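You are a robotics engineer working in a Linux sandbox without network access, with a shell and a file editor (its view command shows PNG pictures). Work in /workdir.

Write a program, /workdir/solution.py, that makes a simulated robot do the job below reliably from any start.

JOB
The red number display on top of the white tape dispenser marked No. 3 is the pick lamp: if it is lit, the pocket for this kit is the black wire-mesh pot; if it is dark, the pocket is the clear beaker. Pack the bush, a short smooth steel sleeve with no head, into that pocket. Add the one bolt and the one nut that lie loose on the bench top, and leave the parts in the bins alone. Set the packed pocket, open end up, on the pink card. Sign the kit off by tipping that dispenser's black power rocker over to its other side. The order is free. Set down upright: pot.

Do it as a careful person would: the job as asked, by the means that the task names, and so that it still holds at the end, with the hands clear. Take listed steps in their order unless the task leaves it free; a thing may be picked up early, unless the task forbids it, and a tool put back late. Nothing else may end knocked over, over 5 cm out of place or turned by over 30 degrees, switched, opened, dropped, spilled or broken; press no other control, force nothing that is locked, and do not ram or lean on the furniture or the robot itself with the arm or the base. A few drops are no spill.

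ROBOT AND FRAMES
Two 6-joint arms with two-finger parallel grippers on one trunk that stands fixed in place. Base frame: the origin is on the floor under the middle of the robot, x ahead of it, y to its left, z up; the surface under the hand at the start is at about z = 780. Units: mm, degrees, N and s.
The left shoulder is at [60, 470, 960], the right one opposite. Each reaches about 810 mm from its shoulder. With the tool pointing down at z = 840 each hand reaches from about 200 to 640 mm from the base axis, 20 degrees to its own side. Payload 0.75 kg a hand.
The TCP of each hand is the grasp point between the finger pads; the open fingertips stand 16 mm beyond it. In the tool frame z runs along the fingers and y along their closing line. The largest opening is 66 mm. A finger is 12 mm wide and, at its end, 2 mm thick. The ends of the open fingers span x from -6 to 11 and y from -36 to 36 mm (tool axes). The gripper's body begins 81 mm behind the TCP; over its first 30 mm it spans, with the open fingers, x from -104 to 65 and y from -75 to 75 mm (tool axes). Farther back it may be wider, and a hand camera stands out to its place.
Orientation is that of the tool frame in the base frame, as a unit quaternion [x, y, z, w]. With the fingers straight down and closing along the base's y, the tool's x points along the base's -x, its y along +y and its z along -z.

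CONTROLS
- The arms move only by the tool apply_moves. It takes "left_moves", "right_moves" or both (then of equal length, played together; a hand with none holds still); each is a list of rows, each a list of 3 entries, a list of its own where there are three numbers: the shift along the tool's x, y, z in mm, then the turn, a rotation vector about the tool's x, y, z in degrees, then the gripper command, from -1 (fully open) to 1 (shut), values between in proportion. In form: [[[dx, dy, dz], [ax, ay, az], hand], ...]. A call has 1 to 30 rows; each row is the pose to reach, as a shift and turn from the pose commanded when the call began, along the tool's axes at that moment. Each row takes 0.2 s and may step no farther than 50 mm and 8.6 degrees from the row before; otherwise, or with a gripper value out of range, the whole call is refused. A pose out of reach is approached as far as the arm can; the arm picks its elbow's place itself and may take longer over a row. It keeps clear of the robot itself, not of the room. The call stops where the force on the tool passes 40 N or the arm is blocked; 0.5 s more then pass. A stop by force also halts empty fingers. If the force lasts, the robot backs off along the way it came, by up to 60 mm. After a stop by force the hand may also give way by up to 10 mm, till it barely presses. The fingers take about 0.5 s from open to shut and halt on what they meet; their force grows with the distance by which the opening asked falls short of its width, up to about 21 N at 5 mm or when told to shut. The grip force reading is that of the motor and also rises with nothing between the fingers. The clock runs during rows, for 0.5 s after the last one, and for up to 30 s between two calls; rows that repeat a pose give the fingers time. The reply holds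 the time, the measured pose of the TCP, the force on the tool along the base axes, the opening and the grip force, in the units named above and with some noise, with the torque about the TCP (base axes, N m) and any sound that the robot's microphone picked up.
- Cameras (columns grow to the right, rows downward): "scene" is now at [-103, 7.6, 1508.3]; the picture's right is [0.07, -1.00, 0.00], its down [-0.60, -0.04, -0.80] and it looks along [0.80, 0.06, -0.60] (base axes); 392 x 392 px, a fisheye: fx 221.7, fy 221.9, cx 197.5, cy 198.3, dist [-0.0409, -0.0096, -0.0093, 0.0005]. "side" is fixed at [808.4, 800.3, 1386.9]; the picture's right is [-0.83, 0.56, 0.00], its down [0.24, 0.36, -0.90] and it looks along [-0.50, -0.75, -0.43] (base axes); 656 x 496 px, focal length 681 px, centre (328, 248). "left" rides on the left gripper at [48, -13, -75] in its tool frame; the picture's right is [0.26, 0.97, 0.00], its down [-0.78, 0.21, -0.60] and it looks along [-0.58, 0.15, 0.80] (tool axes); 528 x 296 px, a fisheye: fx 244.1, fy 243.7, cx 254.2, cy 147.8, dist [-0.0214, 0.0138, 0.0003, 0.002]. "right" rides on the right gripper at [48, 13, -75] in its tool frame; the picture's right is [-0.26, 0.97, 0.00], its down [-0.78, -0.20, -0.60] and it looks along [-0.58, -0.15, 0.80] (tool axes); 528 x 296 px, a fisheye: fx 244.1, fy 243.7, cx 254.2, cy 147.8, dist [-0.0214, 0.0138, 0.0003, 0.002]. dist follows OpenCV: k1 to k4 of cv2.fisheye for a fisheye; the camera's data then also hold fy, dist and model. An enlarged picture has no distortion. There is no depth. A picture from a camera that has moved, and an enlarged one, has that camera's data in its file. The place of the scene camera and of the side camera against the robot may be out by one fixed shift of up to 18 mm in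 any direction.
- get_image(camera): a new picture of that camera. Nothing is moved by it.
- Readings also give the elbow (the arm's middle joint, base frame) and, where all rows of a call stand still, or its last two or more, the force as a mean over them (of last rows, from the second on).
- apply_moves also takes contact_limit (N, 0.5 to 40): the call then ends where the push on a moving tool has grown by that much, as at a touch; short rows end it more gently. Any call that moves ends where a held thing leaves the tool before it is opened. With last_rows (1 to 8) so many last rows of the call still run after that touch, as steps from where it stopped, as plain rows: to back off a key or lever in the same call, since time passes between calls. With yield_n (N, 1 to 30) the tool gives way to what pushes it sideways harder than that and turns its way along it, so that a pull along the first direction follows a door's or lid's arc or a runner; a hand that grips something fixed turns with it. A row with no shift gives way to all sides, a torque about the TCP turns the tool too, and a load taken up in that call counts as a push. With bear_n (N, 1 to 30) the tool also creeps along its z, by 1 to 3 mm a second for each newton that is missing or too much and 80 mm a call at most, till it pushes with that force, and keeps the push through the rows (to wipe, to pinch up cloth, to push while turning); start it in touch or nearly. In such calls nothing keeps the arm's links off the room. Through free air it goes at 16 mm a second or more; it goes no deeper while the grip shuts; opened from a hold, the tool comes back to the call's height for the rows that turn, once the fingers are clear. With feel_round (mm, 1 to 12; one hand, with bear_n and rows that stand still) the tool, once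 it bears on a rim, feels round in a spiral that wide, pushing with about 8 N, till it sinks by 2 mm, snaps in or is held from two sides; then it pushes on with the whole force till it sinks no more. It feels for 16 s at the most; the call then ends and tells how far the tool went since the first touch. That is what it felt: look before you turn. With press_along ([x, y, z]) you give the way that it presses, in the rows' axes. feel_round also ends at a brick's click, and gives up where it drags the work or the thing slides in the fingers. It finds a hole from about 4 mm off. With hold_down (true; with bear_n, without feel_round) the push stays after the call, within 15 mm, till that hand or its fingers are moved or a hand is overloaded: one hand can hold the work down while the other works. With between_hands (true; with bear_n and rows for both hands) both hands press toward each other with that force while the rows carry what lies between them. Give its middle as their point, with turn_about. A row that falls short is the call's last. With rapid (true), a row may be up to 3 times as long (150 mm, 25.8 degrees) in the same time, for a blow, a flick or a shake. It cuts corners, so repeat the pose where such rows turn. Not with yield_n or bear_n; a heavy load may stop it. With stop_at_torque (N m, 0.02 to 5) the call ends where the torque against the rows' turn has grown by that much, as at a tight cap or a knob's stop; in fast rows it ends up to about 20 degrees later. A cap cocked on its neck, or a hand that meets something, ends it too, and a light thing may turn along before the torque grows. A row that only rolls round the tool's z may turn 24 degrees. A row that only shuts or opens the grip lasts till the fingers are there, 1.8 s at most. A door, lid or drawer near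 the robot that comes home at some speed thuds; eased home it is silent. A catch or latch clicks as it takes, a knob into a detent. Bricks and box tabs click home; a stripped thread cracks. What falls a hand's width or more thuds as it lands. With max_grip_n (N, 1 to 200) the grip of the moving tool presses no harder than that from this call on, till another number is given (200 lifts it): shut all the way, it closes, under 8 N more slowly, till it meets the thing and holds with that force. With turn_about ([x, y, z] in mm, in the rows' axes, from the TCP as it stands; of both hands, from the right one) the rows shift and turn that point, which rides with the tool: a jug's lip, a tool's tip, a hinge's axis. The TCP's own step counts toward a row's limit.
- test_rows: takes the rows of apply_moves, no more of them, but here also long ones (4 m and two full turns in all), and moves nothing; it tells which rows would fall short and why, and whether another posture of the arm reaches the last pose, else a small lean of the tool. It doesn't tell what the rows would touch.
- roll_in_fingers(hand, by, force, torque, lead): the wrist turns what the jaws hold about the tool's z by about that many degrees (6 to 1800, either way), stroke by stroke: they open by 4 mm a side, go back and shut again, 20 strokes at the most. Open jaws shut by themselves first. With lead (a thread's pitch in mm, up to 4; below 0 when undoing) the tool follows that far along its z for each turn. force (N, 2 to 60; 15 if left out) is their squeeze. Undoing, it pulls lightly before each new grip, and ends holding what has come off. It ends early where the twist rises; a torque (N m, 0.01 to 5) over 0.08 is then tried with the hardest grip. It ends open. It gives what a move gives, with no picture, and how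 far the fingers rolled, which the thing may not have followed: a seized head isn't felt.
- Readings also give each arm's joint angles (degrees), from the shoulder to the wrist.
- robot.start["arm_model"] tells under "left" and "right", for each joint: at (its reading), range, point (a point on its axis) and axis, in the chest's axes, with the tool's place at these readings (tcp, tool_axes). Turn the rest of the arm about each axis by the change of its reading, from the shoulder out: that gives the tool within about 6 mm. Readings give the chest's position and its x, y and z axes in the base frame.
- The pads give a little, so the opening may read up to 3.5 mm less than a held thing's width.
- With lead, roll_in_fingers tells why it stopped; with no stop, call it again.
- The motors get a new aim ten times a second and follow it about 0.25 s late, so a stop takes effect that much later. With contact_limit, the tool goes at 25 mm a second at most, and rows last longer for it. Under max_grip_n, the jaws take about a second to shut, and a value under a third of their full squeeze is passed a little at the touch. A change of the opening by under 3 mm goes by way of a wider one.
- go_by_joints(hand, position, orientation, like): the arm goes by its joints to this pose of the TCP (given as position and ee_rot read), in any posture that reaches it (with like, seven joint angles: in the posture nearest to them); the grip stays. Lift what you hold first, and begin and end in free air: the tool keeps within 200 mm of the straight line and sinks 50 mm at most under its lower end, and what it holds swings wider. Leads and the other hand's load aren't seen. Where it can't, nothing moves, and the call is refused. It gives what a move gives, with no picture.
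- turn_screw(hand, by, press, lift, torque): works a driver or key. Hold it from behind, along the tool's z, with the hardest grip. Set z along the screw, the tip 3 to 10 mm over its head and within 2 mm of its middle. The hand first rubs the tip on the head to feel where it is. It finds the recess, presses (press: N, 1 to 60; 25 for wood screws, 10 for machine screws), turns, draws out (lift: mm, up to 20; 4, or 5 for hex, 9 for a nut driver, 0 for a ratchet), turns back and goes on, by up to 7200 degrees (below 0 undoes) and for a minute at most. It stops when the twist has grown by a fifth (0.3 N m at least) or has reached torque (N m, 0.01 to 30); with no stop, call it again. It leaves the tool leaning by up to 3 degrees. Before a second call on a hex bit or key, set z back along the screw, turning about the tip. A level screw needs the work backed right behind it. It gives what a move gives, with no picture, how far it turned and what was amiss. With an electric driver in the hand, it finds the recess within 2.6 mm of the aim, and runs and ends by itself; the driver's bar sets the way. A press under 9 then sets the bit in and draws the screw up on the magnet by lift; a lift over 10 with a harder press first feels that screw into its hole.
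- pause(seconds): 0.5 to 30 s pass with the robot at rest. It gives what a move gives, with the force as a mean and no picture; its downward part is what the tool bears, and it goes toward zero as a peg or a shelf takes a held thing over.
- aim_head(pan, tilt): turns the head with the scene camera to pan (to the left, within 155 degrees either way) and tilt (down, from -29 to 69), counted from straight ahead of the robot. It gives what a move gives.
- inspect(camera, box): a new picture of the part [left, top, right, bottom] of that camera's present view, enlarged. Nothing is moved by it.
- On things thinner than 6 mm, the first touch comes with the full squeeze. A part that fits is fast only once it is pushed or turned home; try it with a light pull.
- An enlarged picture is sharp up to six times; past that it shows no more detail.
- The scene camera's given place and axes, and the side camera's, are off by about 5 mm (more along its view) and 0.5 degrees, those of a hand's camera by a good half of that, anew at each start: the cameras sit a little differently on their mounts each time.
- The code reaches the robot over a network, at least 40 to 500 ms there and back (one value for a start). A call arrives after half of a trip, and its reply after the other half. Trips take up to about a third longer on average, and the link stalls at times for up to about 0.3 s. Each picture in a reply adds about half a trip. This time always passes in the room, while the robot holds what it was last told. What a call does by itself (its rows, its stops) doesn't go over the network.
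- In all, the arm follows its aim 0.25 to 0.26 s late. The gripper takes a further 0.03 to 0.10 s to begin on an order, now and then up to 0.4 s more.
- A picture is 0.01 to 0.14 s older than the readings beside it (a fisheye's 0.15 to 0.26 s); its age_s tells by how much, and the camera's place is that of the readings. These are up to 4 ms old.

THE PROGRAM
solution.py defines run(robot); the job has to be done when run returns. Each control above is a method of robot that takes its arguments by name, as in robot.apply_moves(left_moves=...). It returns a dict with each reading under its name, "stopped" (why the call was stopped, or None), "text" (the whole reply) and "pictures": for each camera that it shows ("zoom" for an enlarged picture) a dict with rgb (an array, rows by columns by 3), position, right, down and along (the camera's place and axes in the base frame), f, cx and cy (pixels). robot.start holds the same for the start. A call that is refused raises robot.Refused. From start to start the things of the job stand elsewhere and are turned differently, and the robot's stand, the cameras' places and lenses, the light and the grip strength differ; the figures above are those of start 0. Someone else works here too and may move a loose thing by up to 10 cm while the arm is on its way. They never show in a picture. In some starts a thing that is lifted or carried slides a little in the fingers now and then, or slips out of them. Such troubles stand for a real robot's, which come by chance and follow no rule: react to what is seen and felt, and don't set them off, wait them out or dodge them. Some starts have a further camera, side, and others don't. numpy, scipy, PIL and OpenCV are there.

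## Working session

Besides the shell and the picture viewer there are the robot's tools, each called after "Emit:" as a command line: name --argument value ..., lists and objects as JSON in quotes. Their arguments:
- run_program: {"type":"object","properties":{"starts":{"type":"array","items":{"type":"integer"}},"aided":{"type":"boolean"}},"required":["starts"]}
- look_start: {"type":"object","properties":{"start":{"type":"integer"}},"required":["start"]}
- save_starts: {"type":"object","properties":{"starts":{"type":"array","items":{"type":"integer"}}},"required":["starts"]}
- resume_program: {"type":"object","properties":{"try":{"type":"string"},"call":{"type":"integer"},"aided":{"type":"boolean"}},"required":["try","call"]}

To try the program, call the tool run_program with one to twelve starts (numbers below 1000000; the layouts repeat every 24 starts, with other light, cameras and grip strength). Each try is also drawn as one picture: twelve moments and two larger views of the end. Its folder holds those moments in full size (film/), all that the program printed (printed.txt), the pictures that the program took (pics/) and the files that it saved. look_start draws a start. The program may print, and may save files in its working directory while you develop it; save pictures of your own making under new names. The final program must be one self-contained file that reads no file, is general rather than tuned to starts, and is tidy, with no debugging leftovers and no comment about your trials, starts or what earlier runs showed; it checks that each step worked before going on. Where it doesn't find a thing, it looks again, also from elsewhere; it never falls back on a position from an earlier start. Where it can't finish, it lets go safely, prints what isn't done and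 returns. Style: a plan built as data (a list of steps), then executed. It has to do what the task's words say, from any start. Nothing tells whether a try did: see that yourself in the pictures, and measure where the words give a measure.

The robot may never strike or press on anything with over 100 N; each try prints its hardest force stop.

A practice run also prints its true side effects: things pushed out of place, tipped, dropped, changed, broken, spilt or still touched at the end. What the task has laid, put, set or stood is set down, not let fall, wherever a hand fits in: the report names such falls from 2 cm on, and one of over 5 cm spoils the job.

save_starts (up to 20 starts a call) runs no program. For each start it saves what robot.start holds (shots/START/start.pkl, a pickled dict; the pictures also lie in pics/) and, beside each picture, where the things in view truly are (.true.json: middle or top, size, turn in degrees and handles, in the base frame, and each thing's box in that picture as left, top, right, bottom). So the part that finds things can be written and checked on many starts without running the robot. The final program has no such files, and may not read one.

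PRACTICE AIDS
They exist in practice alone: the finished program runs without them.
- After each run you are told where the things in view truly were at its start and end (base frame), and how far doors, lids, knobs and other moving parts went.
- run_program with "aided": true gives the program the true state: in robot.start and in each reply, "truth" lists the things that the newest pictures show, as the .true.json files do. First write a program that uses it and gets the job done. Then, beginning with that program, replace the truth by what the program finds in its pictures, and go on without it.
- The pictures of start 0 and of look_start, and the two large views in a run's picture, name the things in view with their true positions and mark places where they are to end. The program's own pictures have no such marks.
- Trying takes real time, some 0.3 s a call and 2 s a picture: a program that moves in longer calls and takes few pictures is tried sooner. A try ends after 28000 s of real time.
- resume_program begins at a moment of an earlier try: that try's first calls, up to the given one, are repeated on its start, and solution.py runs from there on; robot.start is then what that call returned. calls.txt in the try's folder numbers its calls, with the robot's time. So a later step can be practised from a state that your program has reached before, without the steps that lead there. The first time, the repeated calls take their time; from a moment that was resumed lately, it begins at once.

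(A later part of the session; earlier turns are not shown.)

```bash
cd /workdir && cat src/10_head.py src/15_things.py src/20_picture.py src/25_match.py src/30_parts.py
```

```text
"""Pack a bush, a bolt and a nut into the pocket that the pick lamp names, set the pocket
on the pink card and tip the tape dispenser's power rocker.

The head camera surveys the bench, a plan is built from what it shows as a list of steps,
and the steps are carried out under the eye of the hand cameras. Each step checks its own
result; after a failed step, and after the last one, the bench is surveyed anew.

Units are mm, degrees and N. A pose is the array [x, y, z, yaw, lean x, lean y]: the point
between the fingertips, the hand's turn about the vertical, and the angles by which the
fingers point away from straight down.
"""
from collections import Counter, defaultdict, namedtuple
from functools import lru_cache
from itertools import product

import cv2
import numpy as np
from scipy import fft, ndimage
from scipy.spatial.transform import Rotation

BENCH = 780.0
SIDES = ("right", "left")


class Setback(Exception):
    """A step did not work out, so the bench has to be surveyed again."""


def heading(degrees):
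    angle = np.radians(degrees)
    return np.stack([np.cos(angle), np.sin(angle)], axis=-1)


def bearing(vector):
    return float(np.degrees(np.arctan2(vector[1], vector[0])))


def wrapped(degrees, period=360.0):
    return (degrees + period / 2) % period - period / 2


def distance(a, b):
    return float(np.hypot(a[0] - b[0], a[1] - b[1]))



# ---------------------------------------------------------------------------- the things

Ring = namedtuple("Ring", "height radii")
Cup = namedtuple("Cup", "name radius height rim foot")
POT = Cup("pot", 40.0, 98.0, Ring(97.0, (36.6, 40.0)), Ring(6.0, (41.0,)))
BEAKER = Cup("beaker", 36.0, 95.0, Ring(95.0, (33.6, 36.4)), Ring(3.0, (22.8, 27.0)))
CUPS = (POT, BEAKER)

Kind = namedtuple("Kind", "name length grip height period")
BOLT = Kind("bolt", 58.0, 10.0, 17.0, 360.0)
BUSH = Kind("bush", 32.0, 10.0, 11.0, 180.0)
NUT = Kind("nut", 18.5, 16.0, 8.0, 60.0)
KINDS = (BOLT, BUSH, NUT)

Card = namedtuple("Card", "name size")
CARD = Card("card", (127.0, 76.0))

Switch = namedtuple("Switch", "name top half")
ROCKER = Switch("rocker", BENCH + 161.0, 6.5)

CAMERA = namedtuple("Camera", "name")("camera")

Found = namedtuple("Found", "xy yaw score")
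Survey = namedtuple("Survey", "front back rocker lit things hints")


# ---------------------------------------------------------------------------- pictures

FAINT = 8.0         # grey levels per pixel at which an edge counts half


class Picture:
    """A camera's picture with its place and lens; clear marks the pixels that show the room."""

    def __init__(self, data):
        self.rgb = data["rgb"]
        self.position = np.array(data["position"])
        self.axes = np.array([data["right"], data["down"], data["along"]]).T
        self.focal = np.array([data["f"], data.get("fy", data["f"])])
        self.centre = np.array([data["cx"], data["cy"]])
        self.dist = data.get("dist") if data.get("model") == "fisheye" else None
        self.size = np.array(self.rgb.shape[1::-1])
        self.clear = np.ones(self.rgb.shape[:2], np.uint8)

    def project(self, points):
        local = (np.asarray(points) - self.position) @ self.axes
        across, depth = local[..., :2], local[..., 2:]
        if self.dist is None:
            return self.centre + self.focal * across / np.maximum(depth, 1.0)
        off_axis = np.linalg.norm(across, axis=-1, keepdims=True) + 1e-9
        angle = np.arctan2(off_axis, depth)
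        bent = angle * np.polyval([*self.dist[::-1], 1.0], np.minimum(angle * angle, 2.5))
        return self.centre + self.focal * across * bent / off_axis

    def box_round(self, point, radius):
        """The square of the picture that holds a ball of this radius round the point."""
        half = self.focal[0] * radius / np.linalg.norm(point - self.position)
        half = min(half, self.size.min() / 2 - 1)
        middle = np.clip(self.project(point), half, self.size - 1 - half)
        return [int(round(edge)) for edge in np.r_[middle - half, middle + half]]

    def hide(self, points):
        """Marks the convex solid with these corners as being in the way."""
        cv2.fillConvexPoly(self.clear, cv2.convexHull(self.project(points).astype(np.int32)), 0)


def joined(pictures):
    """One picture out of enlarged parts of the same camera's view."""
    focal = np.median([picture.focal[0] for picture in pictures])
    spans = np.array([[(edge - picture.centre) * focal / picture.focal for edge in (0, picture.size)]
                      for picture in pictures])
    centre = -spans[:, 0].min(axis=0)
    size = tuple(int(side) for side in spans[:, 1].max(axis=0) + centre)
    total = np.zeros((size[1], size[0], 4), np.float32)
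    for picture, (low, _) in zip(pictures, spans):
        weight = np.outer(*(np.bartlett(side) for side in picture.size[::-1]))[..., None]
        layers = np.dstack([picture.rgb * weight, weight]).astype(np.float32)
        total += cv2.warpAffine(layers, np.c_[np.diag(focal / picture.focal), low + centre], size)
    right, down, along = pictures[0].axes.T
    whole = Picture({"rgb": total[..., :3] / (total[..., 3:] + 1e-9), "position": pictures[0].position,
                     "right": right, "down": down, "along": along,
                     "f": focal, "cx": centre[0], "cy": centre[1]})
    whole.clear = (total[..., 3] > 1e-4).astype(np.uint8)
    return whole


def green_share(rgb):
    return (rgb[..., 1] - rgb[..., 0]) / (rgb[..., 1] + rgb[..., 0] + 20.0)


def grid(half, grain):
    """Offsets on a level grid: columns run along the base's x and rows along its y."""
    counts = (np.broadcast_to(half, 2) / grain).astype(int)
    return grain * np.stack(np.meshgrid(*(np.arange(-count, count + 1) for count in counts)), axis=-1)


class TopView:
    """A picture as it would look from straight above if all that it shows lay at one height."""

    def __init__(self, picture, centre, half, height, grain):
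        self.centre, self.height, self.grain = np.array(centre[:2], dtype=float), height, grain
        self.eye = picture.position - np.r_[self.centre, height]
        self.offsets = grid(half, grain)
        self.places = self.centre + self.offsets
        pixels = picture.project(np.dstack([self.places, np.full(self.places.shape[:2], height)]))
        pixels = pixels.astype(np.float32)
        spacing = picture.focal[0] * grain / np.linalg.norm(self.eye)
        smooth = cv2.GaussianBlur(picture.rgb.astype(np.float32), (0, 0), max(0.45 * spacing, 0.3))
        self.rgb = cv2.remap(smooth, pixels, None, cv2.INTER_LINEAR, borderMode=cv2.BORDER_REPLICATE)
        self.soft = cv2.GaussianBlur(self.rgb, (0, 0), 0.7)
        clear = cv2.remap(picture.clear, pixels, None, cv2.INTER_NEAREST)
        self.seen = cv2.erode(clear, np.ones((5, 5))).astype(np.float32)
        self.mat = max(np.percentile(green_share(smooth[::4, ::4]), 80), 0.12)

    def greenness(self):
        """About 1 on the bench's mat, 0 on grey things and below 0 on pink ones."""
        return green_share(self.soft) / self.mat

    def greyness(self):
        greenness = self.greenness()
        return self.seen * np.clip(np.minimum(1.0 - greenness, 1.2 + 3.0 * greenness), 0.0, 1.0)

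    def gradients(self):
        dx, dy = (cv2.Sobel(self.soft, -1, order, 1 - order, scale=0.125) for order in (1, 0))
        return [self.seen * (a * b).mean(axis=2) for a, b in ((dx, dx), (dy, dy), (dx, dy))]

    def edges(self):
        """Two channels that hold each edge's direction, as a doubled angle, and its strength."""
        xx, yy, xy = self.gradients()
        strength = np.sqrt(xx + yy) + 1e-3
        scale = strength * (cv2.dilate(strength, np.ones((3, 3))) + FAINT)
        return (xx - yy) / scale, 2.0 * xy / scale

    def stencil(self, solids, half, scale=1.0):
        """How convex solids that stand at the view's centre cover the view, out to half mm."""
        size, fine = 2 * int(half / self.grain) + 1, 4
        canvas = np.zeros((size * fine, size * fine), np.uint8)
        for corners in solids:
            rays = corners - (0.0, 0.0, self.height) - self.eye
            flat = self.eye[:2] - rays[:, :2] * self.eye[2] / rays[:, 2:]
            spots = np.round(8 * (fine * (scale * flat / self.grain + size / 2) - 0.5)).astype(np.int32)
            cv2.fillConvexPoly(canvas, cv2.convexHull(spots), 255, shift=3)
        return cv2.resize(canvas, (size, size), interpolation=cv2.INTER_AREA).astype(np.float32) / 255.0

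    def peak(self, scores, yaws=0.0):
        """The best place of a map of scores."""
        spot = np.unravel_index(scores.argmax(), scores.shape)
        return Found(self.places[spot], float(np.broadcast_to(yaws, scores.shape)[spot]), float(scores[spot]))


class Matcher:
    """Slides kernels over as many channels and adds up what they measure."""

    def __init__(self, *channels):
        self.shape = np.array(channels[0].shape)
        self.padded = [fft.next_fast_len(int(side), real=True) for side in self.shape]
        self.spectra = fft.rfft2(np.float32(channels), self.padded)

    def scores(self, *kernels):
        """The score at each place; it is 0 where the kernels would reach beyond the channels."""
        spectrum = (self.spectra * fft.rfft2(np.float32(kernels), self.padded).conj()).sum(axis=0)
        rows, columns = self.shape - len(kernels[0]) + 1
        return np.pad(fft.irfft2(spectrum, self.padded)[:rows, :columns], len(kernels[0]) // 2)

    def best_turns(self, kernels_at, yaws, scales=(1.0,)):
        """At each place the best score among these turns and scales, and the turn that gives it."""
        best, best_yaw = np.full(self.shape, -np.inf), np.zeros(self.shape)
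        for yaw, scale in product(yaws, scales):
            scores = self.scores(*kernels_at(yaw, scale))
            best_yaw[scores > best] = yaw
            best = np.maximum(best, scores)
        return best, best_yaw


def outline(*stencils, weight=1.0):
    """The two kernels that measure how much of the stencils' outlines lies on edges."""
    kernels = np.zeros((3, *stencils[0].shape), np.float32)
    for stencil in stencils:
        dy, dx = np.gradient(cv2.GaussianBlur(stencil, (0, 0), 0.5))
        strength = np.hypot(dx, dy) + 1e-6
        kernels += [(dx * dx - dy * dy) / strength, 2.0 * dx * dy / strength, strength]
    return weight * kernels[:2] / (weight * kernels[2]).sum()


def grown(stencil, pixels):
    return np.maximum(stencil, ndimage.distance_transform_edt(stencil < 0.5) <= pixels)


def contrast(stencil, pixels):
    """The kernel that measures the stencil's inside against a band round it."""
    band = grown(stencil, pixels) - stencil
    return stencil / stencil.sum() - band / band.sum()


def prism(radius, corners, low, high, phase=0.0):
    ring = radius * heading(phase + np.arange(corners) * 360.0 / corners)
    return np.vstack([np.c_[ring, np.full(corners, z)] for z in (low, high)])


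def lying(points, height):
    """An upright solid, laid along x with its axis at this height over the bench."""
    return points[:, ::-1] + (0.0, 0.0, BENCH + height)


def slab(xs, ys, z):
    return np.array([(x, y, z) for x in xs for y in ys], dtype=float)


def turned(solids, yaw):
    turn = Rotation.from_euler("z", yaw, degrees=True).as_matrix()
    return [points @ turn.T for points in solids]


# ---------------------------------------------------------------------------- finding things

# Each part as convex solids: its body, the faces that shine, and its hole.
Shape = namedtuple("Shape", "body bright hole")
SHANK = np.vstack([lying(prism(4.7, 12, -22.0, -22.0), 8.3), lying(prism(4.7, 12, 28.5, 28.5), 4.8)])
SLEEVE = lying(prism(5.5, 12, -16.0, 16.0), 5.5)
SHAPES = {
    BOLT: Shape([SHANK, lying(prism(9.6, 6, -28.5, -22.0, 30.0), 8.5)],
                [SHANK, slab((-28.5, -21.5), (-4.8, 4.8), BENCH + 16.8)], []),
    BUSH: Shape([SLEEVE], [SLEEVE], []),
    NUT: Shape([prism(9.2, 6, BENCH, BENCH + 7.5)], [prism(9.2, 6, BENCH + 7.5, BENCH + 7.5)],
               [prism(4.6, 16, BENCH + 8.0, BENCH + 8.0)]),
}
PART_MARGIN = 16.0
SURE = {CARD: 0.3, POT: 0.28, BEAKER: 0.23, BOLT: 0.33, BUSH: 0.33, NUT: 0.33}
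LIKELY = {BOLT: 0.21, BUSH: 0.21, NUT: 0.29}
SCALES = np.arange(0.88, 1.21, 0.02)


def part_scores(picture, kind, near, reach, grain, yaws, scales):
    """A top view, and at each place of it how well the part's outline fits there, and how turned."""
    half = kind.length / 2 + PART_MARGIN
    view = TopView(picture, near, np.add(reach, half), BENCH + 5.0, grain)
    weight = 1.0 + 3.5 * np.minimum(2.0 * np.linalg.norm(grid(half, grain), axis=-1) / kind.length, 1.0) ** 4

    def kernels_at(yaw, scale):
        body, bright, hole = (view.stencil(turned(solids, yaw), half, scale) for solids in SHAPES[kind])
        return *outline(body, bright, hole, weight=weight), 0.3 * contrast(bright, 3.0 / grain)

    return view, *Matcher(*view.edges(), view.greyness()).best_turns(kernels_at, yaws, scales)


def refined_part(picture, kind, rough, scales):
    """The part's exact place. The score is cut where edges run on beyond its outline."""
    yaws = rough.yaw + np.linspace(-1.0, 1.0, 5) * 160.0 / kind.length
    view, scores, yaws = part_scores(picture, kind, rough.xy, 4.0, 0.7, yaws, scales)
    found = view.peak(scores, yaws)
    half = kind.length / 2 + PART_MARGIN
    view = TopView(picture, found.xy, half, BENCH + 5.0, 0.7)
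    body = view.stencil(turned(SHAPES[kind].body, found.yaw), half, max(scales))
    energy = sum(view.gradients()[:2])
    own, close, wide = ((energy * grown(body, width / view.grain)).sum() for width in (1.5, 3.0, 13.0))
    return found._replace(score=found.score * own / (own + wide - close + 1e-6))


def parts_seen(picture, kind, near, reach, yaw=0.0, turn=180.0, scales=(1.0,)):
    """The likeliest places of a part within reach of near and turned from yaw by up to turn."""
    step = 280.0 / kind.length
    steps = int(min(turn, kind.period / 2) / step)
    yaws = yaw + step * np.arange(-steps, steps + 1)
    view, scores, yaws = part_scores(picture, kind, near, reach, 1.0, yaws, scales[::2])
    finds = []
    for _ in range(3):
        rough = view.peak(scores, yaws)
        if rough.score > 0.15:
            finds.append(refined_part(picture, kind, rough, scales))
        scores[np.linalg.norm(view.places - rough.xy, axis=-1) < 8.0] = 0.0
    return finds


def ring_scores(picture, ring, near, reach, grain, scales):
    """A top view, and at each place of it how much of the ring's visible part lies on edges."""
    half = 52.0
    view = TopView(picture, near, np.add(reach, half), BENCH + ring.height, grain)
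    away = np.linalg.norm(grid(half, grain), axis=-1)

    def kernels_at(_, scale):
        return outline(*(np.clip((scale * radius - away) / grain + 0.5, 0.0, 1.0) for radius in ring.radii))

    band = np.abs(away - ring.radii[-1]) < 2.0
    visible = Matcher(view.seen).scores(band / band.sum()).clip(0.45)
    return view, Matcher(*view.edges()).best_turns(kernels_at, [0.0], scales)[0].clip(0.0) / visible


def cup_seen(picture, cup, near, reach):
    """Where the cup's foot is, seen from afar."""
    (view, foot), (_, rim) = (ring_scores(picture, ring, near, reach, 1.0, (1.0,)) for ring in (cup.foot, cup.rim))
    return view.peak(np.sqrt(foot * cv2.dilate(rim, np.ones((9, 9)))))


def mouth_seen(picture, cup, near, reach):
    """Where the cup's mouth is, seen from close by."""
    (view, rim), (_, foot) = (ring_scores(picture, ring, near, reach, 0.8, SCALES) for ring in (cup.rim, cup.foot))
    return view.peak(np.sqrt(rim * cv2.dilate(foot, np.ones((31, 31)))))


def card_seen(picture, near, reach):
    """The place where the card's outline takes in the most pink and the least of the mat."""
    half = np.hypot(*CARD.size) / 2 + 10.0
    view = TopView(picture, near, np.add(reach, half), BENCH + 1.0, 2.0)
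    greenness, (red, green, blue) = view.greenness(), cv2.split(view.soft)
    pink = (greenness < -0.1) & (blue > green) & (green > 0.55 * red) & (red > 0.7 * np.median(green))
    card = slab(*np.outer(CARD.size, (-0.5, 0.5)), view.height)

    def kernels_at(yaw, _):
        inside = view.stencil(turned([card], yaw), half)
        band = grown(inside, 4) - inside
        return (inside - band) / inside.sum(), (0.3 * band - inside) / inside.sum()

    matcher = Matcher(pink * view.seen, (greenness > 0.6) * view.seen)
    return view.peak(*matcher.best_turns(kernels_at, np.arange(0.0, 180.0, 4.0)))


def loose_parts(finds, things):
    """The best find of each kind that is neither in a cup nor a piece of a better find."""
    parts, taken = {}, [post for cup in CUPS if cup in things for post in posts_of(cup, things[cup])]
    for kind, found in sorted(finds, key=lambda find: -find[1].score):
        posts = posts_of(kind, found)
        free = all(distance(mine.xy, other.xy) > other.radius + 1.0 for mine in posts for other in taken)
        if kind not in parts and free:
            parts[kind] = found
            taken += posts
    return parts


def things_seen(picture, spots, reach, known, mirages, scales=(1.0,)):
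    """The things that are known or sure to be in reach of the spots, and each one's best find.

    Mirages are earlier finds that proved false.
    """
    def sure():
        return {**known, **{thing: found for thing, found in best.items() if found.score > SURE[thing]}}

    middle, half = np.mean(spots, axis=0), np.ptp(spots, axis=0) / 2 + reach
    best = {CARD: card_seen(picture, middle, half), **{cup: cup_seen(picture, cup, middle, half) for cup in CUPS}}
    finds = [(kind, found) for kind in KINDS for spot in spots
             for found in parts_seen(picture, kind, spot, reach, scales=scales)
             if all(distance(found.xy, xy) > 12.0 for other, xy in mirages if other is kind)]
    best.update(loose_parts(finds, sure()))
    return sure(), best


def front_seen(picture):
    """How far ahead the bench's mat begins."""
    view = TopView(picture, (250.0, -100.0), (110.0, 200.0), BENCH, 2.0)
    bare = np.percentile(view.greenness(), 70, axis=0) < 0.4
    return float(view.places[0, bare, 0].max(initial=140.0)) + 12.0


def foot_seen(picture, cup, near):
    """Where a cup stands whose rim is hidden by the hand that holds it."""
    view, scores = ring_scores(picture, cup.foot, near, 35.0, 1.0, (1.0,))
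    disc = np.float32(np.linalg.norm(grid(52.0, 1.0), axis=-1) < cup.foot.radii[-1])
    return view.peak(scores * Matcher(view.greyness()).scores(contrast(disc, 8)).clip(0.0))


def steel_seen(picture, cup, mouth):
    """The area of the cup's floor that is taken up by things with edges."""
    view, scores = ring_scores(picture, cup.foot, mouth, 14.0, 0.8, SCALES[::2])
    floor = np.linalg.norm(view.places - view.peak(scores).xy, axis=-1) < cup.foot.radii[-1] - 8.0
    edges = floor & (np.sqrt(sum(view.gradients()[:2])) > 0.07 * np.median(view.soft[floor]))
    filled = cv2.morphologyEx(np.uint8(edges), cv2.MORPH_CLOSE, cv2.getStructuringElement(cv2.MORPH_ELLIPSE, (9, 9)))
    return float(filled.sum() * view.grain ** 2)
```

```bash
cd /workdir && cat src/32_panel.py src/40_arm.py src/52_fingers.py src/55_eyes.py
```

```text
# The dispenser's dark key panel, counted from the power rocker's middle.
PANEL_TOP = BENCH + 155.0
PANEL_X, PANEL_Y = (-16.7, 16.7), (-113.0, 15.5)
DISPLAY = np.array([0.0, -101.0])
PANEL_TURNS = np.arange(-12.0, 12.1, 2.0)


def whiteness(view):
    grey = view.soft.min(axis=2)
    return view.seen * np.clip(4.0 * grey / np.percentile(grey, 98) - 2.4, -1.0, 1.0)


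def panel_seen(picture, near, reach):
    """The rocker's place, by the dark panel on the dispenser's white top."""
    half = 10.0 - PANEL_Y[0]
    view = TopView(picture, near, np.add(reach, half), PANEL_TOP, 1.0)

    def kernels_at(yaw, _):
        return [-0.5 * contrast(view.stencil(turned([slab(PANEL_X, PANEL_Y, PANEL_TOP)], yaw), half), 6)]

    return view.peak(*Matcher(whiteness(view)).best_turns(kernels_at, PANEL_TURNS))


def display_lit(picture, rocker):
    middle = rocker.xy + turned([np.r_[DISPLAY, 0.0]], rocker.yaw)[0][:2]
    red, green, blue = cv2.split(TopView(picture, middle, (13.0, 8.0), PANEL_TOP, 0.5).rgb)
    return bool(np.percentile(red - np.maximum(green, blue), 90) > 35.0)


def rocker_seen(picture, near, reach, scales):
    """The middle of the rocker's top and a score, by its marks O and I and by the panel's end.

    Their size in the picture tells how far off they are.
    """
    top, half = near[2], 30.0
    view = TopView(picture, near, reach + half, top, 0.35)
    matcher = Matcher(whiteness(view))
    shapes = [*(prism(radius, 20, top, top) - (0.0, 5.25, 0.0) for radius in (3.0, 1.8)),
              slab((-0.75, 0.75), (2.3, 8.2), top), slab((-8.0, 8.0), (-9.5, 9.5), top),
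              slab((-16.3, 16.3), (-60.0, 15.2), top + PANEL_TOP - ROCKER.top)]

    def kernels_at(yaw, scale):
        outer, inner, stroke, face, panel = (view.stencil([shape], half, scale) for shape in turned(shapes, yaw))
        marks = outer - inner + stroke
        return [0.3 * (marks / marks.sum() - face / face.sum()) - 0.2 * contrast(panel, 8)]

    yaws = view.peak(*matcher.best_turns(kernels_at, PANEL_TURNS[::2], scales[::3])).yaw + np.array([-2.0, 0.0, 2.0])
    finds = {scale: view.peak(*matcher.best_turns(kernels_at, yaws, [scale])) for scale in scales}
    scale = max(finds, key=lambda scale: finds[scale].score)
    return picture.position + (np.r_[finds[scale].xy, top] - picture.position) / scale, finds[scale].score


# ---------------------------------------------------------------------------- arms

TIP = np.array([3.0, 0.0, 16.0])
FINGER_HALF, FULL_OPENING = 5.3, 66.0
LENS_ASIDE = {"right": 13.0, "left": -13.0}
STRAIGHT_DOWN = np.diag([-1.0, 1.0, -1.0])


def make_pose(xy, z, yaw, lean=(0.0, 0.0)):
    return np.array([xy[0], xy[1], z, yaw, lean[0], lean[1]], dtype=float)


def shifted(pose, shift):
    return pose + np.pad(np.asarray(shift, dtype=float), (0, 6 - len(shift)))


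def at_height(pose, z):
    return shifted(pose, (0.0, 0.0, z - pose[2]))


def turn_matrix(vector):
    return cv2.Rodrigues(np.radians(np.asarray(vector, dtype=float)))[0]


def turn_vector(matrix):
    return Rotation.from_matrix(matrix).as_rotvec(degrees=True)


def tool_axes(pose):
    return turn_matrix((pose[5], -pose[4], 0.0)) @ turn_matrix((0.0, 0.0, pose[3])) @ STRAIGHT_DOWN


def tool_frame(pose):
    axes = tool_axes(pose)
    return pose[:3] - axes @ TIP, axes


def in_short_rows(frames):
    """The tool frames, with more between them wherever one row could not make the step."""
    rows = frames[:1]
    for (tcp, axes), (next_tcp, next_axes) in zip(frames, frames[1:]):
        turn = turn_vector(next_axes @ axes.T)
        count = int(max(np.linalg.norm(next_tcp - tcp) / 45.0, np.linalg.norm(turn) / 8.0)) + 1
        for share in np.arange(1, count + 1) / count:
            rows.append((tcp + share * (next_tcp - tcp), turn_matrix(share * turn) @ axes))
    return rows


class Chain:
    """The kinematics of one arm."""

    JOINTS = [0, 1, 3, 4, 5, 6]
    LONGEST, COMFORTABLE, SHORTEST = 566.0, 545.0, 200.0

    def __init__(self, start, side):
        model = start["arm_model"][side]
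        chest, origin = np.array(start["chest axes"]).T, np.array(start["chest position"])
        self.rest = np.array(model["at"])[self.JOINTS]
        self.points = np.array(model["point"])[self.JOINTS] @ chest.T + origin
        axes = np.array(model["axis"])[self.JOINTS] @ chest.T
        self.axes = axes / np.linalg.norm(axes, axis=1, keepdims=True)
        self.tcp = chest @ model["tcp"] + origin
        self.tool = chest @ Rotation.from_matrix(np.array(model["tool_axes"]).T).as_matrix()
        self.shoulder = self.points[1]
        self.hand_length = float((self.tcp - self.points[4]) @ self.tool[:, 2])

    def forward(self, joints):
        """The TCP, the tool's axes and the Jacobian at these joint angles."""
        turn, shift, axes, points = np.eye(3), np.zeros(3), [], []
        for axis, point, angle in zip(self.axes, self.points, joints - self.rest):
            axes.append(turn @ axis)
            points.append(turn @ point + shift)
            step = turn_matrix(axis * angle)
            shift, turn = shift + turn @ (point - step @ point), turn @ step
        tcp, axes = turn @ self.tcp + shift, np.array(axes)
        jacobian = np.vstack([np.radians(np.cross(axes, tcp - points)).T, axes.T])
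        return tcp, turn @ self.tool, jacobian

    def inverse(self, tcp, axes, joints):
        for _ in range(40):
            now, now_axes, jacobian = self.forward(joints)
            error = np.r_[tcp - now, turn_vector(axes @ now_axes.T)]
            if np.abs(error).max() < 0.01:
                return joints
            step = np.linalg.solve(jacobian.T @ jacobian + 1e-4 * np.eye(6), jacobian.T @ error)
            joints = joints + step * min(1.0, 12.0 / np.abs(step).max())
        raise Setback("a pose is out of the arm's reach")

    def torques(self, joints, force, moment):
        """What the motors exert beyond the arm's weight, given the force and moment readings."""
        _, axes, jacobian = self.forward(joints)
        turning = jacobian[3:].T
        at_wrist = np.degrees(jacobian[:3].T) - np.cross(turning, self.hand_length * axes[:, 2])
        return -np.r_[at_wrist[:3] @ force / 1000.0, turning[3:] @ moment]

    def radius(self, joints):
        return distance(self.forward(joints)[0], self.shoulder)

    def azimuth(self, xy):
        return bearing(np.asarray(xy[:2]) - self.shoulder[:2])

    def near_yaw(self, yaw, xy):
        """The same turn of the hand, counted so that the wrist stays within its range."""
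        return self.azimuth(xy) + wrapped(yaw - self.azimuth(xy))

    def stretch(self, pose):
        tcp, axes = tool_frame(pose)
        return float(np.linalg.norm(tcp - self.hand_length * axes[:, 2] - self.shoulder))

    def reaches(self, pose):
        outward = pose[4:] @ heading(self.azimuth(pose))
        return (self.SHORTEST < self.stretch(pose) < self.LONGEST and outward > -35.0
                and abs(pose[3] - self.azimuth(pose)) < 150.0)

    def eased(self, pose, most=45):
        """The pose, leant outward as far as it takes to spare the arm a full stretch."""
        outward = np.r_[0.0, 0.0, 0.0, 0.0, heading(self.azimuth(pose))]
        for lean in range(most):
            if self.stretch(pose + lean * outward) < self.COMFORTABLE:
                return pose + lean * outward
        return pose + most * outward


class Arm:
    """Moves one arm along straight lines and makes up for the give and friction of its joints."""

    GIVE = np.array([0.35, 0.365, 0.21, 1.6, 0.7, 0.0])          # degrees per N m
    FRICTION = np.array([0.3, 2.1, 2.0, 0.09, 0.33, 0.0])        # N m

    def __init__(self, robot, side):
        self.robot, self.side = robot, side
        self.chain = Chain(robot.start, side)
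        self.home = make_pose((300.0, self.chain.shoulder[1]), 1135.0, 0.0)
        self.grip = -1.0
        self.read(robot.start)

    def read(self, reply):
        self.tcp = np.array(reply[self.side + "_position"])
        self.axes = Rotation.from_quat(reply[self.side + "_ee_rot"]).as_matrix()
        self.opening = reply[self.side + "_opening"]
        angles = np.array(reply[self.side + "_joint angles"])[Chain.JOINTS]
        self.joints = self.chain.inverse(self.tcp, self.axes, angles)
        self.torques = self.chain.torques(self.joints, np.array(reply[self.side + "_ft_force"]),
                                          np.array(reply[self.side + "_moment"]))
        self.heard = str(reply.get("heard", ""))
        fingers, tip = self.axes[:, 2], self.tcp + self.axes @ TIP
        lean = heading(bearing(fingers)) * np.degrees(np.arccos(np.clip(-fingers[2], -1.0, 1.0)))
        level = turn_matrix((-lean[1], lean[0], 0.0)) @ self.axes
        self.pose = make_pose(tip, tip[2], self.chain.near_yaw(bearing(-level[:, 0]), tip), lean)

    def commands_through(self, poses, step):
        """Tool frames to command, beginning with the present one, that lead through the poses."""
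        joints, torques, last = self.joints, self.torques, self.pose
        commands = [self.command_for(joints, torques)]
        for pose in poses:
            change = pose - last
            count = max(1.0, np.linalg.norm(change[:3]) / step, np.linalg.norm(change[3:]) / 5.0)
            for share in np.linspace(0.0, 1.0, int(np.ceil(count)) + 1)[1:]:
                onward = self.chain.inverse(*tool_frame(last + share * change), joints)
                lifting = np.array([0.0, 0.006 * (self.chain.radius(onward) - 170.0), 0.4, 0.0, 0.0, 0.0])
                torques = np.clip(torques + 30.0 * (onward - joints), -self.FRICTION - lifting, self.FRICTION)
                joints = onward
                commands.append(self.command_for(joints, torques))
            last = pose
        return commands

    def command_for(self, joints, torques):
        sag = np.array([0.0, 0.0022 * self.chain.radius(joints), 0.35, 0.0, 0.0, 0.0])
        return self.chain.forward(joints + self.GIVE * torques - sag)[:2]

    def send(self, rows, **options):
        reply = self.robot.apply_moves(**{self.side + "_moves": rows}, **options)
        self.read(reply)
        if reply["stopped"]:
            raise Setback(f"the {self.side} arm was stopped: {reply['stopped']}")

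    def move(self, *poses, step=26.0):
        commands = in_short_rows(self.commands_through(poses, step))
        commands += commands[-1:] * 2
        for first in range(0, len(commands) - 1, 30):
            origin, axes = commands[first]
            self.send([[(axes.T @ (tcp - origin)).tolist(), turn_vector(axes.T @ turn).tolist(), self.grip]
                       for tcp, turn in commands[first + 1:first + 31]])

    def settle(self, pose, within=2.0, step=10.0):
        """Moves to the pose and corrects till the readings agree with it."""
        for _ in range(3):
            self.move(pose, step=step)
            if distance(self.pose, pose) < within and abs(self.pose[2] - pose[2]) < 2.0 * within:
                return

    def bear_down(self, force):
        """Creeps straight down for a moment, pushing with this force; tells how far it sank."""
        height = self.pose[2]
        self.send([[[0.0, 0.0, 0.0], [0.0, 0.0, 0.0], self.grip]] * 8,
                  bear_n=force, press_along=(-self.axes[2]).tolist())
        return height - self.pose[2]

    def touch_down(self, height):
        """Sinks until the hand, or what it holds, rests; tells whether it does at about this height."""
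        stalls = 0
        for _ in range(8):
            stalls = stalls + 1 if self.bear_down(3.5) < 2.0 else 0
            if stalls > (self.pose[2] > height + 14.0) or self.pose[2] < height - 15.0:
                break
        self.move(shifted(self.pose, (0.0, 0.0, 1.2)))
        return abs(self.pose[2] - height) < 15.0

    def lower(self, pose):
        """Sinks to the pose in short moves; tells whether nothing held the hand back."""
        for stage in np.linspace(self.pose, pose, int((self.pose[2] - pose[2]) / 14.0) + 2)[1:]:
            self.move(at_height(pose, stage[2]), step=4.0)
            if self.pose[2] > stage[2] + 6.0:
                return False
        return True

    def set_opening(self, opening, rows=1):
        grip = float(np.clip(1.0 - 2.0 * opening / FULL_OPENING, -1.0, 1.0))
        ramp = np.linspace(1.0 - 2.0 * min(self.opening / FULL_OPENING, 1.0), grip, rows + 1)[1:]
        self.grip = grip
        self.send([[[0.0, 0.0, 0.0], [0.0, 0.0, 0.0], float(np.clip(share, -1.0, 1.0))]
                   for share in (*ramp, grip, grip)])


# ---------------------------------------------------------------------------- looking

def fingers_of(arm, length, spare=0.0):
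    """The corners of the two fingers' front parts, in the base frame."""
    points = finger_points(max(arm.opening, 0.0), spare)
    points = points[points[:, 2] >= -length]
    return [arm.pose[:3] + (points * (1.0, sign, 1.0)) @ arm.axes.T for sign in (-1, 1)]


def mount_error(picture, arm):
    """By how much a hand camera sits off its given place, in tool axes, from the shut fingers."""
    apex, error = arm.pose[:3] + arm.axes @ (FINGER_HALF, 0.0, 0.0), np.zeros(3)
    for reach in (10.0, 2.0):
        view = TopView(picture, apex, reach + 12.0, apex[2], 0.2)
        wedge = view.stencil([np.vstack(fingers_of(arm, 44.0)) - np.r_[view.centre, 0.0]], 12.0)
        shade = -np.log(view.soft[..., 1] + 10.0)
        scores = Matcher(*view.edges(), shade).scores(*outline(wedge), 0.2 * contrast(wedge, 8))
        shift = np.r_[view.peak(scores).xy - view.centre, 0.0]
        picture.position -= shift
        error += shift @ arm.axes
    return error


class Eyes:
    """Takes pictures with the head's and the hands' cameras and tells what they show."""

    HEAD_TURNS = ((0.0, 48.0), (10.0, 42.0), (-10.0, 52.0))
    SPOTS = np.array(list(product((315.0, 525.0), np.arange(-520.0, 321.0, 210.0))))

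    def __init__(self, robot, arms):
        self.robot, self.arms = robot, arms
        self.head = None
        self.mount_errors = {}

    def whole(self, camera):
        return Picture(self.robot.get_image(camera=camera)["pictures"][camera])

    def lens(self, camera):
        """An earlier picture of this camera, put where the camera now is."""
        if camera not in self.arms:
            return self.head
        start, arm = self.robot.start, self.arms[camera]
        picture = Picture(start["pictures"][camera])
        turn = arm.axes @ Rotation.from_quat(start[camera + "_ee_rot"]).as_matrix().T
        picture.position = arm.tcp + turn @ (picture.position - start[camera + "_position"])
        picture.axes = turn @ picture.axes
        return picture

    def enlarged(self, camera, xy, z, radius):
        box = self.lens(camera).box_round(np.r_[xy[:2], z], radius)
        return Picture(self.robot.inspect(camera=camera, box=box)["pictures"]["zoom"])

    def calibrate(self, arm):
        self.mount_errors[arm.side] = mount_error(self.enlarged(arm.side, arm.pose, arm.pose[2], 25.0), arm)

    def from_hand(self, arm, *area):
        """The hand camera's picture, or an area of it, with the fingers marked as in the way."""
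        picture = self.enlarged(arm.side, *area) if area else self.whole(arm.side)
        picture.position -= arm.axes @ self.mount_errors[arm.side]
        for finger in fingers_of(arm, 76.0, 1.0):
            picture.hide(finger)
        return picture

    def dispenser(self):
        """The rocker's place and whether the display is lit."""
        for camera, y in product(("scene", *SIDES), (200.0, -100.0, -400.0)):
            rough = panel_seen(self.enlarged(camera, (660.0, y), PANEL_TOP, 200.0), (660.0, y), (150.0, 200.0))
            if rough.score > 0.55:
                picture = self.enlarged(camera, rough.xy + DISPLAY / 2, PANEL_TOP, 120.0)
                rocker = panel_seen(picture, rough.xy, 15.0)
                return rocker.xy, display_lit(picture, rocker)
        raise Setback("the tape dispenser is not in sight")

    def survey(self, attempt, known, mirages):
        """What the head sees of the bench; each attempt turns it another way."""
        pan, tilt = self.HEAD_TURNS[attempt % len(self.HEAD_TURNS)]
        self.robot.aim_head(pan=pan, tilt=tilt)
        self.head = self.whole("scene")
        rocker, lit = self.dispenser()
        picture = joined([self.enlarged("scene", (410.0, y), BENCH, 175.0) for y in np.arange(-520.0, 300.0, 200.0)])
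        things, hints = things_seen(picture, self.SPOTS, 108.0, known, mirages)
        return Survey(front_seen(picture), rocker[0] - 20.0, rocker, lit, things, hints)

    def things_from_hand(self, arm, xy, known):
        picture = self.from_hand(arm, xy, BENCH, 150.0)
        return things_seen(picture, [xy], 95.0, known, [], SCALES[2:-3:3])[0]

    def part_from_hand(self, arm, kind, near, reach, turn, sunk=0.0):
        """The part close to where it is expected, or None; the hand is lower than read by sunk."""
        picture = self.from_hand(arm, near.xy, BENCH + 5.0, reach + kind.length / 2 + 8.0)
        picture.position[2] -= sunk
        finds = parts_seen(picture, kind, near.xy, reach, near.yaw, turn, SCALES[::2])
        return max((found for found in finds if found.score > LIKELY[kind]), default=None,
                   key=lambda found: found.score - 0.002 * distance(found.xy, near.xy))

    def cup_from_hand(self, arm, cup, near, reach):
        found = mouth_seen(self.from_hand(arm), cup, near, 110.0)
        if found.score < 0.24 or distance(found.xy, near) > reach:
            raise Setback(f"the {cup.name} is not where it was seen")
        return found.xy

    def steel_inside(self, arm, cup, mouth):
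        return steel_seen(self.from_hand(arm, mouth, BENCH, 62.0), cup, mouth)

    def rocker_from_hand(self, arm, near, reach, scales):
        return rocker_seen(self.from_hand(arm, near, near[2], reach + 35.0), near, reach, scales)

    def way_to_card(self, cup, card):
        """From the cup's foot to the card's middle; no way at all unless the head sees both."""
        picture = self.enlarged("scene", card.xy, BENCH, 170.0)
        foot, card = foot_seen(picture, cup, card.xy), card_seen(picture, card.xy, 100.0)
        return (card.xy - foot.xy) * (foot.score > 0.05 and card.score > 0.25)

    def stands_near(self, cup, xy):
        """Where the head sees the cup standing, and the card round about."""
        picture = self.enlarged("scene", xy, BENCH + 30.0, 150.0)
        found = cup_seen(picture, cup, xy, 40.0)
        if found.score < SURE[cup]:
            raise Setback(f"the {cup.name} does not stand where it was set down")
        return found.xy, card_seen(picture, xy, 60.0)
```

```bash
cd /workdir && cat src/50_plan.py
```

```text
# ---------------------------------------------------------------------------- planning

Post = namedtuple("Post", "xy radius top")
Grasp = namedtuple("Grasp", "cost side pose opening found")
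Hold = namedtuple("Hold", "cost side round turn")
Carry = namedtuple("Carry", "hold corners card")
Step = namedtuple("Step", "action side thing how")

TRAVEL = BENCH + 145.0
LOOK_BACK = 110.0
PINCH_DEPTH, PINCH_OPENING = 25.0, 26.0
CARRY_LIFT, MOST_CUP_LEAN = 36.0, 36
ON_CARD = (26.0, 14.0)      # along and across the card, from its middle


def finger_points(opening, spare=0.0):
    """Points on one finger, from the point between the fingertips, in tool axes."""
    points = []
    for back in np.r_[0.0:20.0:4.0, 20.0:98.0:8.0]:
        near = min(FINGER_HALF + 0.17 * back + max(0.0, back - 50.0), 27.0) + spare
        far = min(FINGER_HALF + 0.37 * back, 31.0) + spare
        inner, outer = 0.1 * back - spare, min(1.0 + 0.45 * back, 27.0) + spare
        points += [(x, opening / 2 + y, -back) for x in np.linspace(-far, near, 4) for y in (inner, outer)]
    return np.array(points)


@lru_cache(maxsize=None)
def hand_points(side, opening):
    """Points on the outside of a hand, from the point between its fingertips, in tool axes."""
    points = [point for sign in (-1, 1) for point in finger_points(opening) * (1.0, sign, 1.0)]
    lens = LENS_ASIDE[side]
    blocks = [((-26, 20), (-76, 76), (-127, -97)),
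              ((20, 62), (lens - 11, lens + 11), (-110, -88)),
              ((-140, -60), (-28, 28), (-160, -112)),
              ((-60, 32), (-30, 30), (-200, -108))]
    for block in blocks:
        ticks = [np.linspace(low, high, int((high - low) / 14) + 2) for low, high in block]
        points += np.stack(np.meshgrid(*ticks), axis=-1).reshape(-1, 3).tolist()
    return np.array(points)


def posts_of(thing, found):
    """Upright cylinders that take in a cup or a part."""
    top = BENCH + thing.height
    if thing in CUPS:
        return [Post(found.xy, thing.radius, top)]
    if thing is NUT:
        return [Post(found.xy, 9.5, top)]
    spread = thing.length / 2 - 5.0
    return [Post(found.xy + along * heading(found.yaw), 10.0 if thing is BOLT else 6.0, top)
            for along in np.linspace(-spread, spread, 5)]


def clearance(side, pose, opening, posts, back):
    """The least gap between the hand and the posts or the tall things at the bench's back."""
    points = pose[:3] + hand_points(side, opening) @ tool_axes(pose).T
    gaps = [back - points[:, 0].max()]
    for post in posts:
        beside = np.linalg.norm(points[:, :2] - post.xy, axis=1) - post.radius
        gaps.append(np.maximum(beside, points[:, 2] - post.top).min())
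    return min(gaps)


def on_card(xy, card):
    return bool((np.abs(heading([card.yaw, card.yaw + 90.0]) @ (xy - card.xy)) <= ON_CARD).all())


def look_pose(pose, height=LOOK_BACK):
    """The pose drawn back along the fingers, from where the hand camera sees the work."""
    fingers = tool_axes(pose)[:, 2]
    return shifted(pose, fingers * height / fingers[2])


def search_pose(chain, xy):
    """A pose from which the hand camera sees the bench round this spot, or None."""
    azimuth = chain.azimuth(xy)
    for lean in (0.0, 15.0, 30.0, 45.0):
        pose = look_pose(make_pose(xy - 30.0 * heading(azimuth), BENCH, azimuth, lean * heading(azimuth)), 200.0)
        if chain.SHORTEST < chain.stretch(pose) < chain.COMFORTABLE:
            return pose
    return None


def part_grasp(arm, kind, found, posts, back, tried):
    """The best way for this hand to take the part, or None; ways tried before count against."""
    chain, best = arm.chain, None
    for turn in np.arange(0.0, 360.0, min(kind.period, 180.0)):
        yaw = chain.near_yaw(found.yaw + turn, found.xy)
        earlier = [grasp.pose for grasp in tried if grasp.side == arm.side
                   and abs(grasp.pose[3] - yaw) < 20.0 and distance(grasp.pose, found.xy) < 30.0]
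        for pitch, roll in product((0, 10, -10, 20, -20, 30, -30, 40), (0, 7, -7, 14, -14)):
            pose = make_pose(found.xy, BENCH, yaw, pitch * heading(yaw) + roll * heading(yaw + 90))
            repeats = sum(1.0 if distance(pose[4:], other[4:]) < 8.0 else 0.5 for other in earlier)
            cost = (max(0.35 * pitch, -0.25 * pitch) + 0.7 * abs(roll) + 0.03 * abs(yaw - chain.azimuth(found.xy))
                    + 0.2 * max(0.0, chain.stretch(pose) - chain.COMFORTABLE) + 6.0 * repeats ** 2)
            if (best and cost > best.cost) or not chain.reaches(pose):
                continue
            way = np.linspace(pose, chain.eased(look_pose(pose)), 3)
            for spare, penalty in ((24.0, 0.0), (14.0, 4.0)):
                opening = kind.grip + spare
                gap = min(clearance(arm.side, stage, opening, posts, back) for stage in way)
                total = cost + penalty + 1.5 * max(0.0, 12.0 - gap)
                if gap > 1.0 and (best is None or total < best.cost):
                    best = Grasp(total, arm.side, pose, opening, found)
    return best


def entry_pose(chain, cup, xy):
    """The pose just over the cup's mouth from which a part is lowered in, or None."""
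    azimuth = chain.azimuth(xy)
    pose = chain.eased(make_pose(xy, BENCH + cup.height + 12.0, azimuth, 5.0 * heading(azimuth)), 7)
    return pose if chain.SHORTEST < chain.stretch(pose) < chain.COMFORTABLE + 5.0 else None


def pinch_pose(chain, cup, xy, hold, lift=0.0, hanging=False):
    """The pose that pinches the cup's wall on the side nearest the shoulder.

    The hand leans outward only as far as the reach asks. A cup that hangs from the fingers
    leans with them, so its foot then lies beyond the fingertips.
    """
    outward, wall = chain.azimuth(xy) + hold.round, cup.height - PINCH_DEPTH
    for lean in range(MOST_CUP_LEAN + 1):
        slant = np.radians(lean)
        inward = cup.radius - 2.0 + np.sin(slant) * (wall if hanging else -0.4 * PINCH_DEPTH)
        pose = make_pose(xy - inward * heading(outward), BENCH + wall * np.cos(slant * hanging),
                         outward + hold.turn, lean * heading(outward))
        if chain.stretch(shifted(pose, (0.0, 0.0, CARRY_LIFT))) < chain.COMFORTABLE + min(0.8 * lean, 16.0):
            break
    return shifted(pose, (0.0, 0.0, lift))


def cup_hold(arm, cup, start, goal, posts, back):
    """The best way for this hand to hold the cup on its way from start to goal, or None."""
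    chain, best = arm.chain, None
    for round_, turn in product((0, 25, -25, 50, -50), (90, -90)):
        hold = Hold(0.1 * abs(round_), arm.side, round_, turn)
        if best and hold.cost > best.cost:
            continue
        poses = [pinch_pose(chain, cup, start, hold), pinch_pose(chain, cup, goal, hold, hanging=True)]
        if not all(chain.reaches(shifted(pose, (0.0, 0.0, CARRY_LIFT))) for pose in poses):
            continue
        leans = [np.linalg.norm(pose[4:]) for pose in poses]
        gap = min(clearance(arm.side, pose, PINCH_OPENING, posts, back) for pose in poses)
        cost = hold.cost + 0.8 * leans[0] + 0.25 * leans[1] ** 2 + 1.5 * max(0.0, 12.0 - gap)
        if gap > 1.0 and (best is None or cost < best.cost):
            best = hold._replace(cost=cost)
    return best


def room_along(corners, posts, front):
    """The least gap between a line through these corners and the posts or the bench's edge."""
    line = np.vstack([np.linspace(a, b, 24) for a, b in zip(corners, corners[1:])])
    gaps = np.min([line[:, 0] - front] + [np.linalg.norm(line - post.xy, axis=1) - post.radius
                                          for post in posts], axis=0)
    return gaps.min() if gaps.min() < min(gaps[0], gaps[-1]) - 1.0 else np.inf


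def route(chain, start, goal, radius, posts, front):
    """A short way for a thing of this radius that passes the posts; and its cost."""
    middle, across = (start + goal) / 2, heading(bearing(goal - start) + 90.0)
    farthest = max(distance(xy, chain.shoulder) for xy in (start, goal, chain.shoulder + (480, 0, 0)))
    options = []
    for along, aside in product((0.0, -0.25, 0.25), (0, 30, -30, 60, -60, 100, -100, 140, -140)):
        corner = middle + along * (goal - start) + aside * across
        if distance(corner, chain.shoulder) <= farthest:
            squeeze = max(0.0, radius + 14.0 - room_along([start, corner, goal], posts, front))
            options.append((squeeze + 0.02 * abs(aside), [start, corner, goal]))
    return min(options, key=lambda option: option[0])


class Planner:
    """Turns a survey of the bench into the list of steps that is left to do."""

    def __init__(self, arms, survey, pocket, tried):
        self.arms, self.survey, self.pocket, self.tried = arms, survey, pocket, tried
        self.things = dict(survey.things)
        self.steps = []

    @property
    def place(self):
        return self.things[self.pocket].xy

    @property
    def loose(self):
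        return [kind for kind in KINDS if kind in self.things]

    def posts(self, without=None):
        return [post for thing, found in self.things.items() if thing not in (CARD, without)
                for post in posts_of(thing, found)]

    def shoulder_gap(self, side, xy):
        return distance(xy, self.arms[side].chain.shoulder)

    def nearest_side(self, xy):
        return min(SIDES, key=lambda side: self.shoulder_gap(side, xy))

    def packers(self, xy):
        return {side for side, arm in self.arms.items() if entry_pose(arm.chain, self.pocket, xy) is not None}

    def grasps(self, kind, sides, posts):
        grasps = (part_grasp(self.arms[side], kind, self.things[kind], posts, self.survey.back, self.tried[kind])
                  for side in sides)
        return [grasp for grasp in grasps if grasp]

    def free_places(self, room, without=None):
        """Spots on the bench, between the things that are known, with this much room round them."""
        ys, posts = [found.xy[1] for found in self.things.values()] + [0.0], self.posts(without)
        spots = product(np.arange(self.survey.front + 65.0, self.survey.back - 150.0, 25.0),
                        np.arange(min(ys), max(ys) + 1.0, 25.0))
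        return [np.array(xy) for xy in spots if all(distance(xy, post.xy) > post.radius + room for post in posts)]

    def laying(self, side, kind):
        """The step that lays a held part down, where both hands reach it if that can be."""
        def cost(xy):
            return max(self.shoulder_gap(other, xy) for other in SIDES) + 1e3 * (self.shoulder_gap(side, xy) > 530.0)

        return Step("lay", side, kind, min(self.free_places(80.0) or self.free_places(35.0), key=cost))

    def search(self, thing, handled):
        """Steps that look for a thing with the hand cameras, at the likeliest places first."""
        steps, things = [], self.things
        hints = [found.xy for other, found in self.survey.hints.items() if other is thing]
        if handled and self.pocket in things:
            steps.append(Step("check", self.nearest_side(self.place), thing, self.place))
        shadows = [things[cup].xy + 60.0 * heading(bearing(things[cup].xy)) for cup in CUPS if cup in things]
        rows = np.linspace(self.survey.front + 60.0, self.survey.back - 90.0, 3)
        sweep = [np.array([x, y]) for y in (0.0, 170.0, 340.0, -170.0, -340.0, -510.0) for x in rows]
        for xy in hints + shadows + sweep:
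            side = self.nearest_side(xy)
            if search_pose(self.arms[side].chain, xy) is not None:
                steps.append(Step("seek", side, thing, xy))
        return steps

    def packing(self, side, kind):
        return [Step(action, side, kind, self.place) for action in ("pack", "check")]

    def add_packing(self):
        """Packs every part that one hand can bring to the pocket where it now stands."""
        while True:
            options = [(grasp, kind) for kind in self.loose
                       for grasp in self.grasps(kind, self.packers(self.place), self.posts(kind))]
            if not options:
                return
            grasp, kind = min(options, key=lambda option: option[0].cost)
            self.steps += [Step("take", grasp.side, kind, grasp), *self.packing(grasp.side, kind)]
            del self.things[kind]

    def add_carry(self):
        """Carries the pocket to the card, or to a place from where the job can go on."""
        cup, card, posts, back = self.pocket, self.things[CARD], self.posts(self.pocket), self.survey.back
        takers = [{grasp.side for grasp in self.grasps(kind, SIDES, [])} for kind in self.loose]
        last_holds = [cup_hold(arm, cup, card.xy, card.xy, posts, back) for arm in self.arms.values()]

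        def strain(side, xy, easy):
            return 0.5 * max(0.0, self.shoulder_gap(side, xy) - easy)

        def work_left(xy):
            packers = self.packers(xy)
            stranded = sum(not sides & packers for sides in takers)
            if xy is card.xy:
                return 200.0 * stranded
            finishing = min((hold.cost + strain(hold.side, xy, 530.0) for hold in last_holds if hold), default=0.0)
            packing = max((min(strain(side, xy, 500.0) for side in sides) for sides in takers if sides), default=0.0)
            return 200.0 * stranded + 40.0 + finishing + packing + 0.02 * distance(xy, self.place)

        goals = [xy for xy in self.free_places(cup.radius + 40.0, cup) if distance(xy, self.place) > 40.0]
        best = None
        for goal in sorted([card.xy] * (not on_card(self.place, card)) + goals, key=work_left)[:60]:
            if best and work_left(goal) > best[0]:
                break
            for arm in self.arms.values():
                hold = cup_hold(arm, cup, self.place, goal, posts, back)
                if hold:
                    detour, corners = route(arm.chain, self.place, goal, cup.radius, posts, self.survey.front)
                    cost = work_left(goal) + hold.cost + detour
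                    if best is None or cost < best[0]:
                        best = (cost, Carry(hold, corners, card if goal is card.xy else None))
        if best:
            self.steps.append(Step("carry", best[1].hold.side, cup, best[1]))
            self.things[cup] = self.things[cup]._replace(xy=best[1].corners[-1])
        return bool(best)

    def kit_done(self):
        return not self.loose and on_card(self.place, self.things[CARD])

    def plan(self, held, may_sign):
        for side, kind in held.items():
            if side not in self.packers(self.place):
                return [self.laying(side, kind)]
            self.steps += self.packing(side, kind)
        self.add_packing()
        for _ in range(3):
            if self.kit_done() or not self.add_carry():
                break
            self.add_packing()
        if may_sign and self.kit_done():
            self.steps.append(Step("tip", self.nearest_side(self.survey.rocker), ROCKER, self.survey.rocker))
        return self.steps
```

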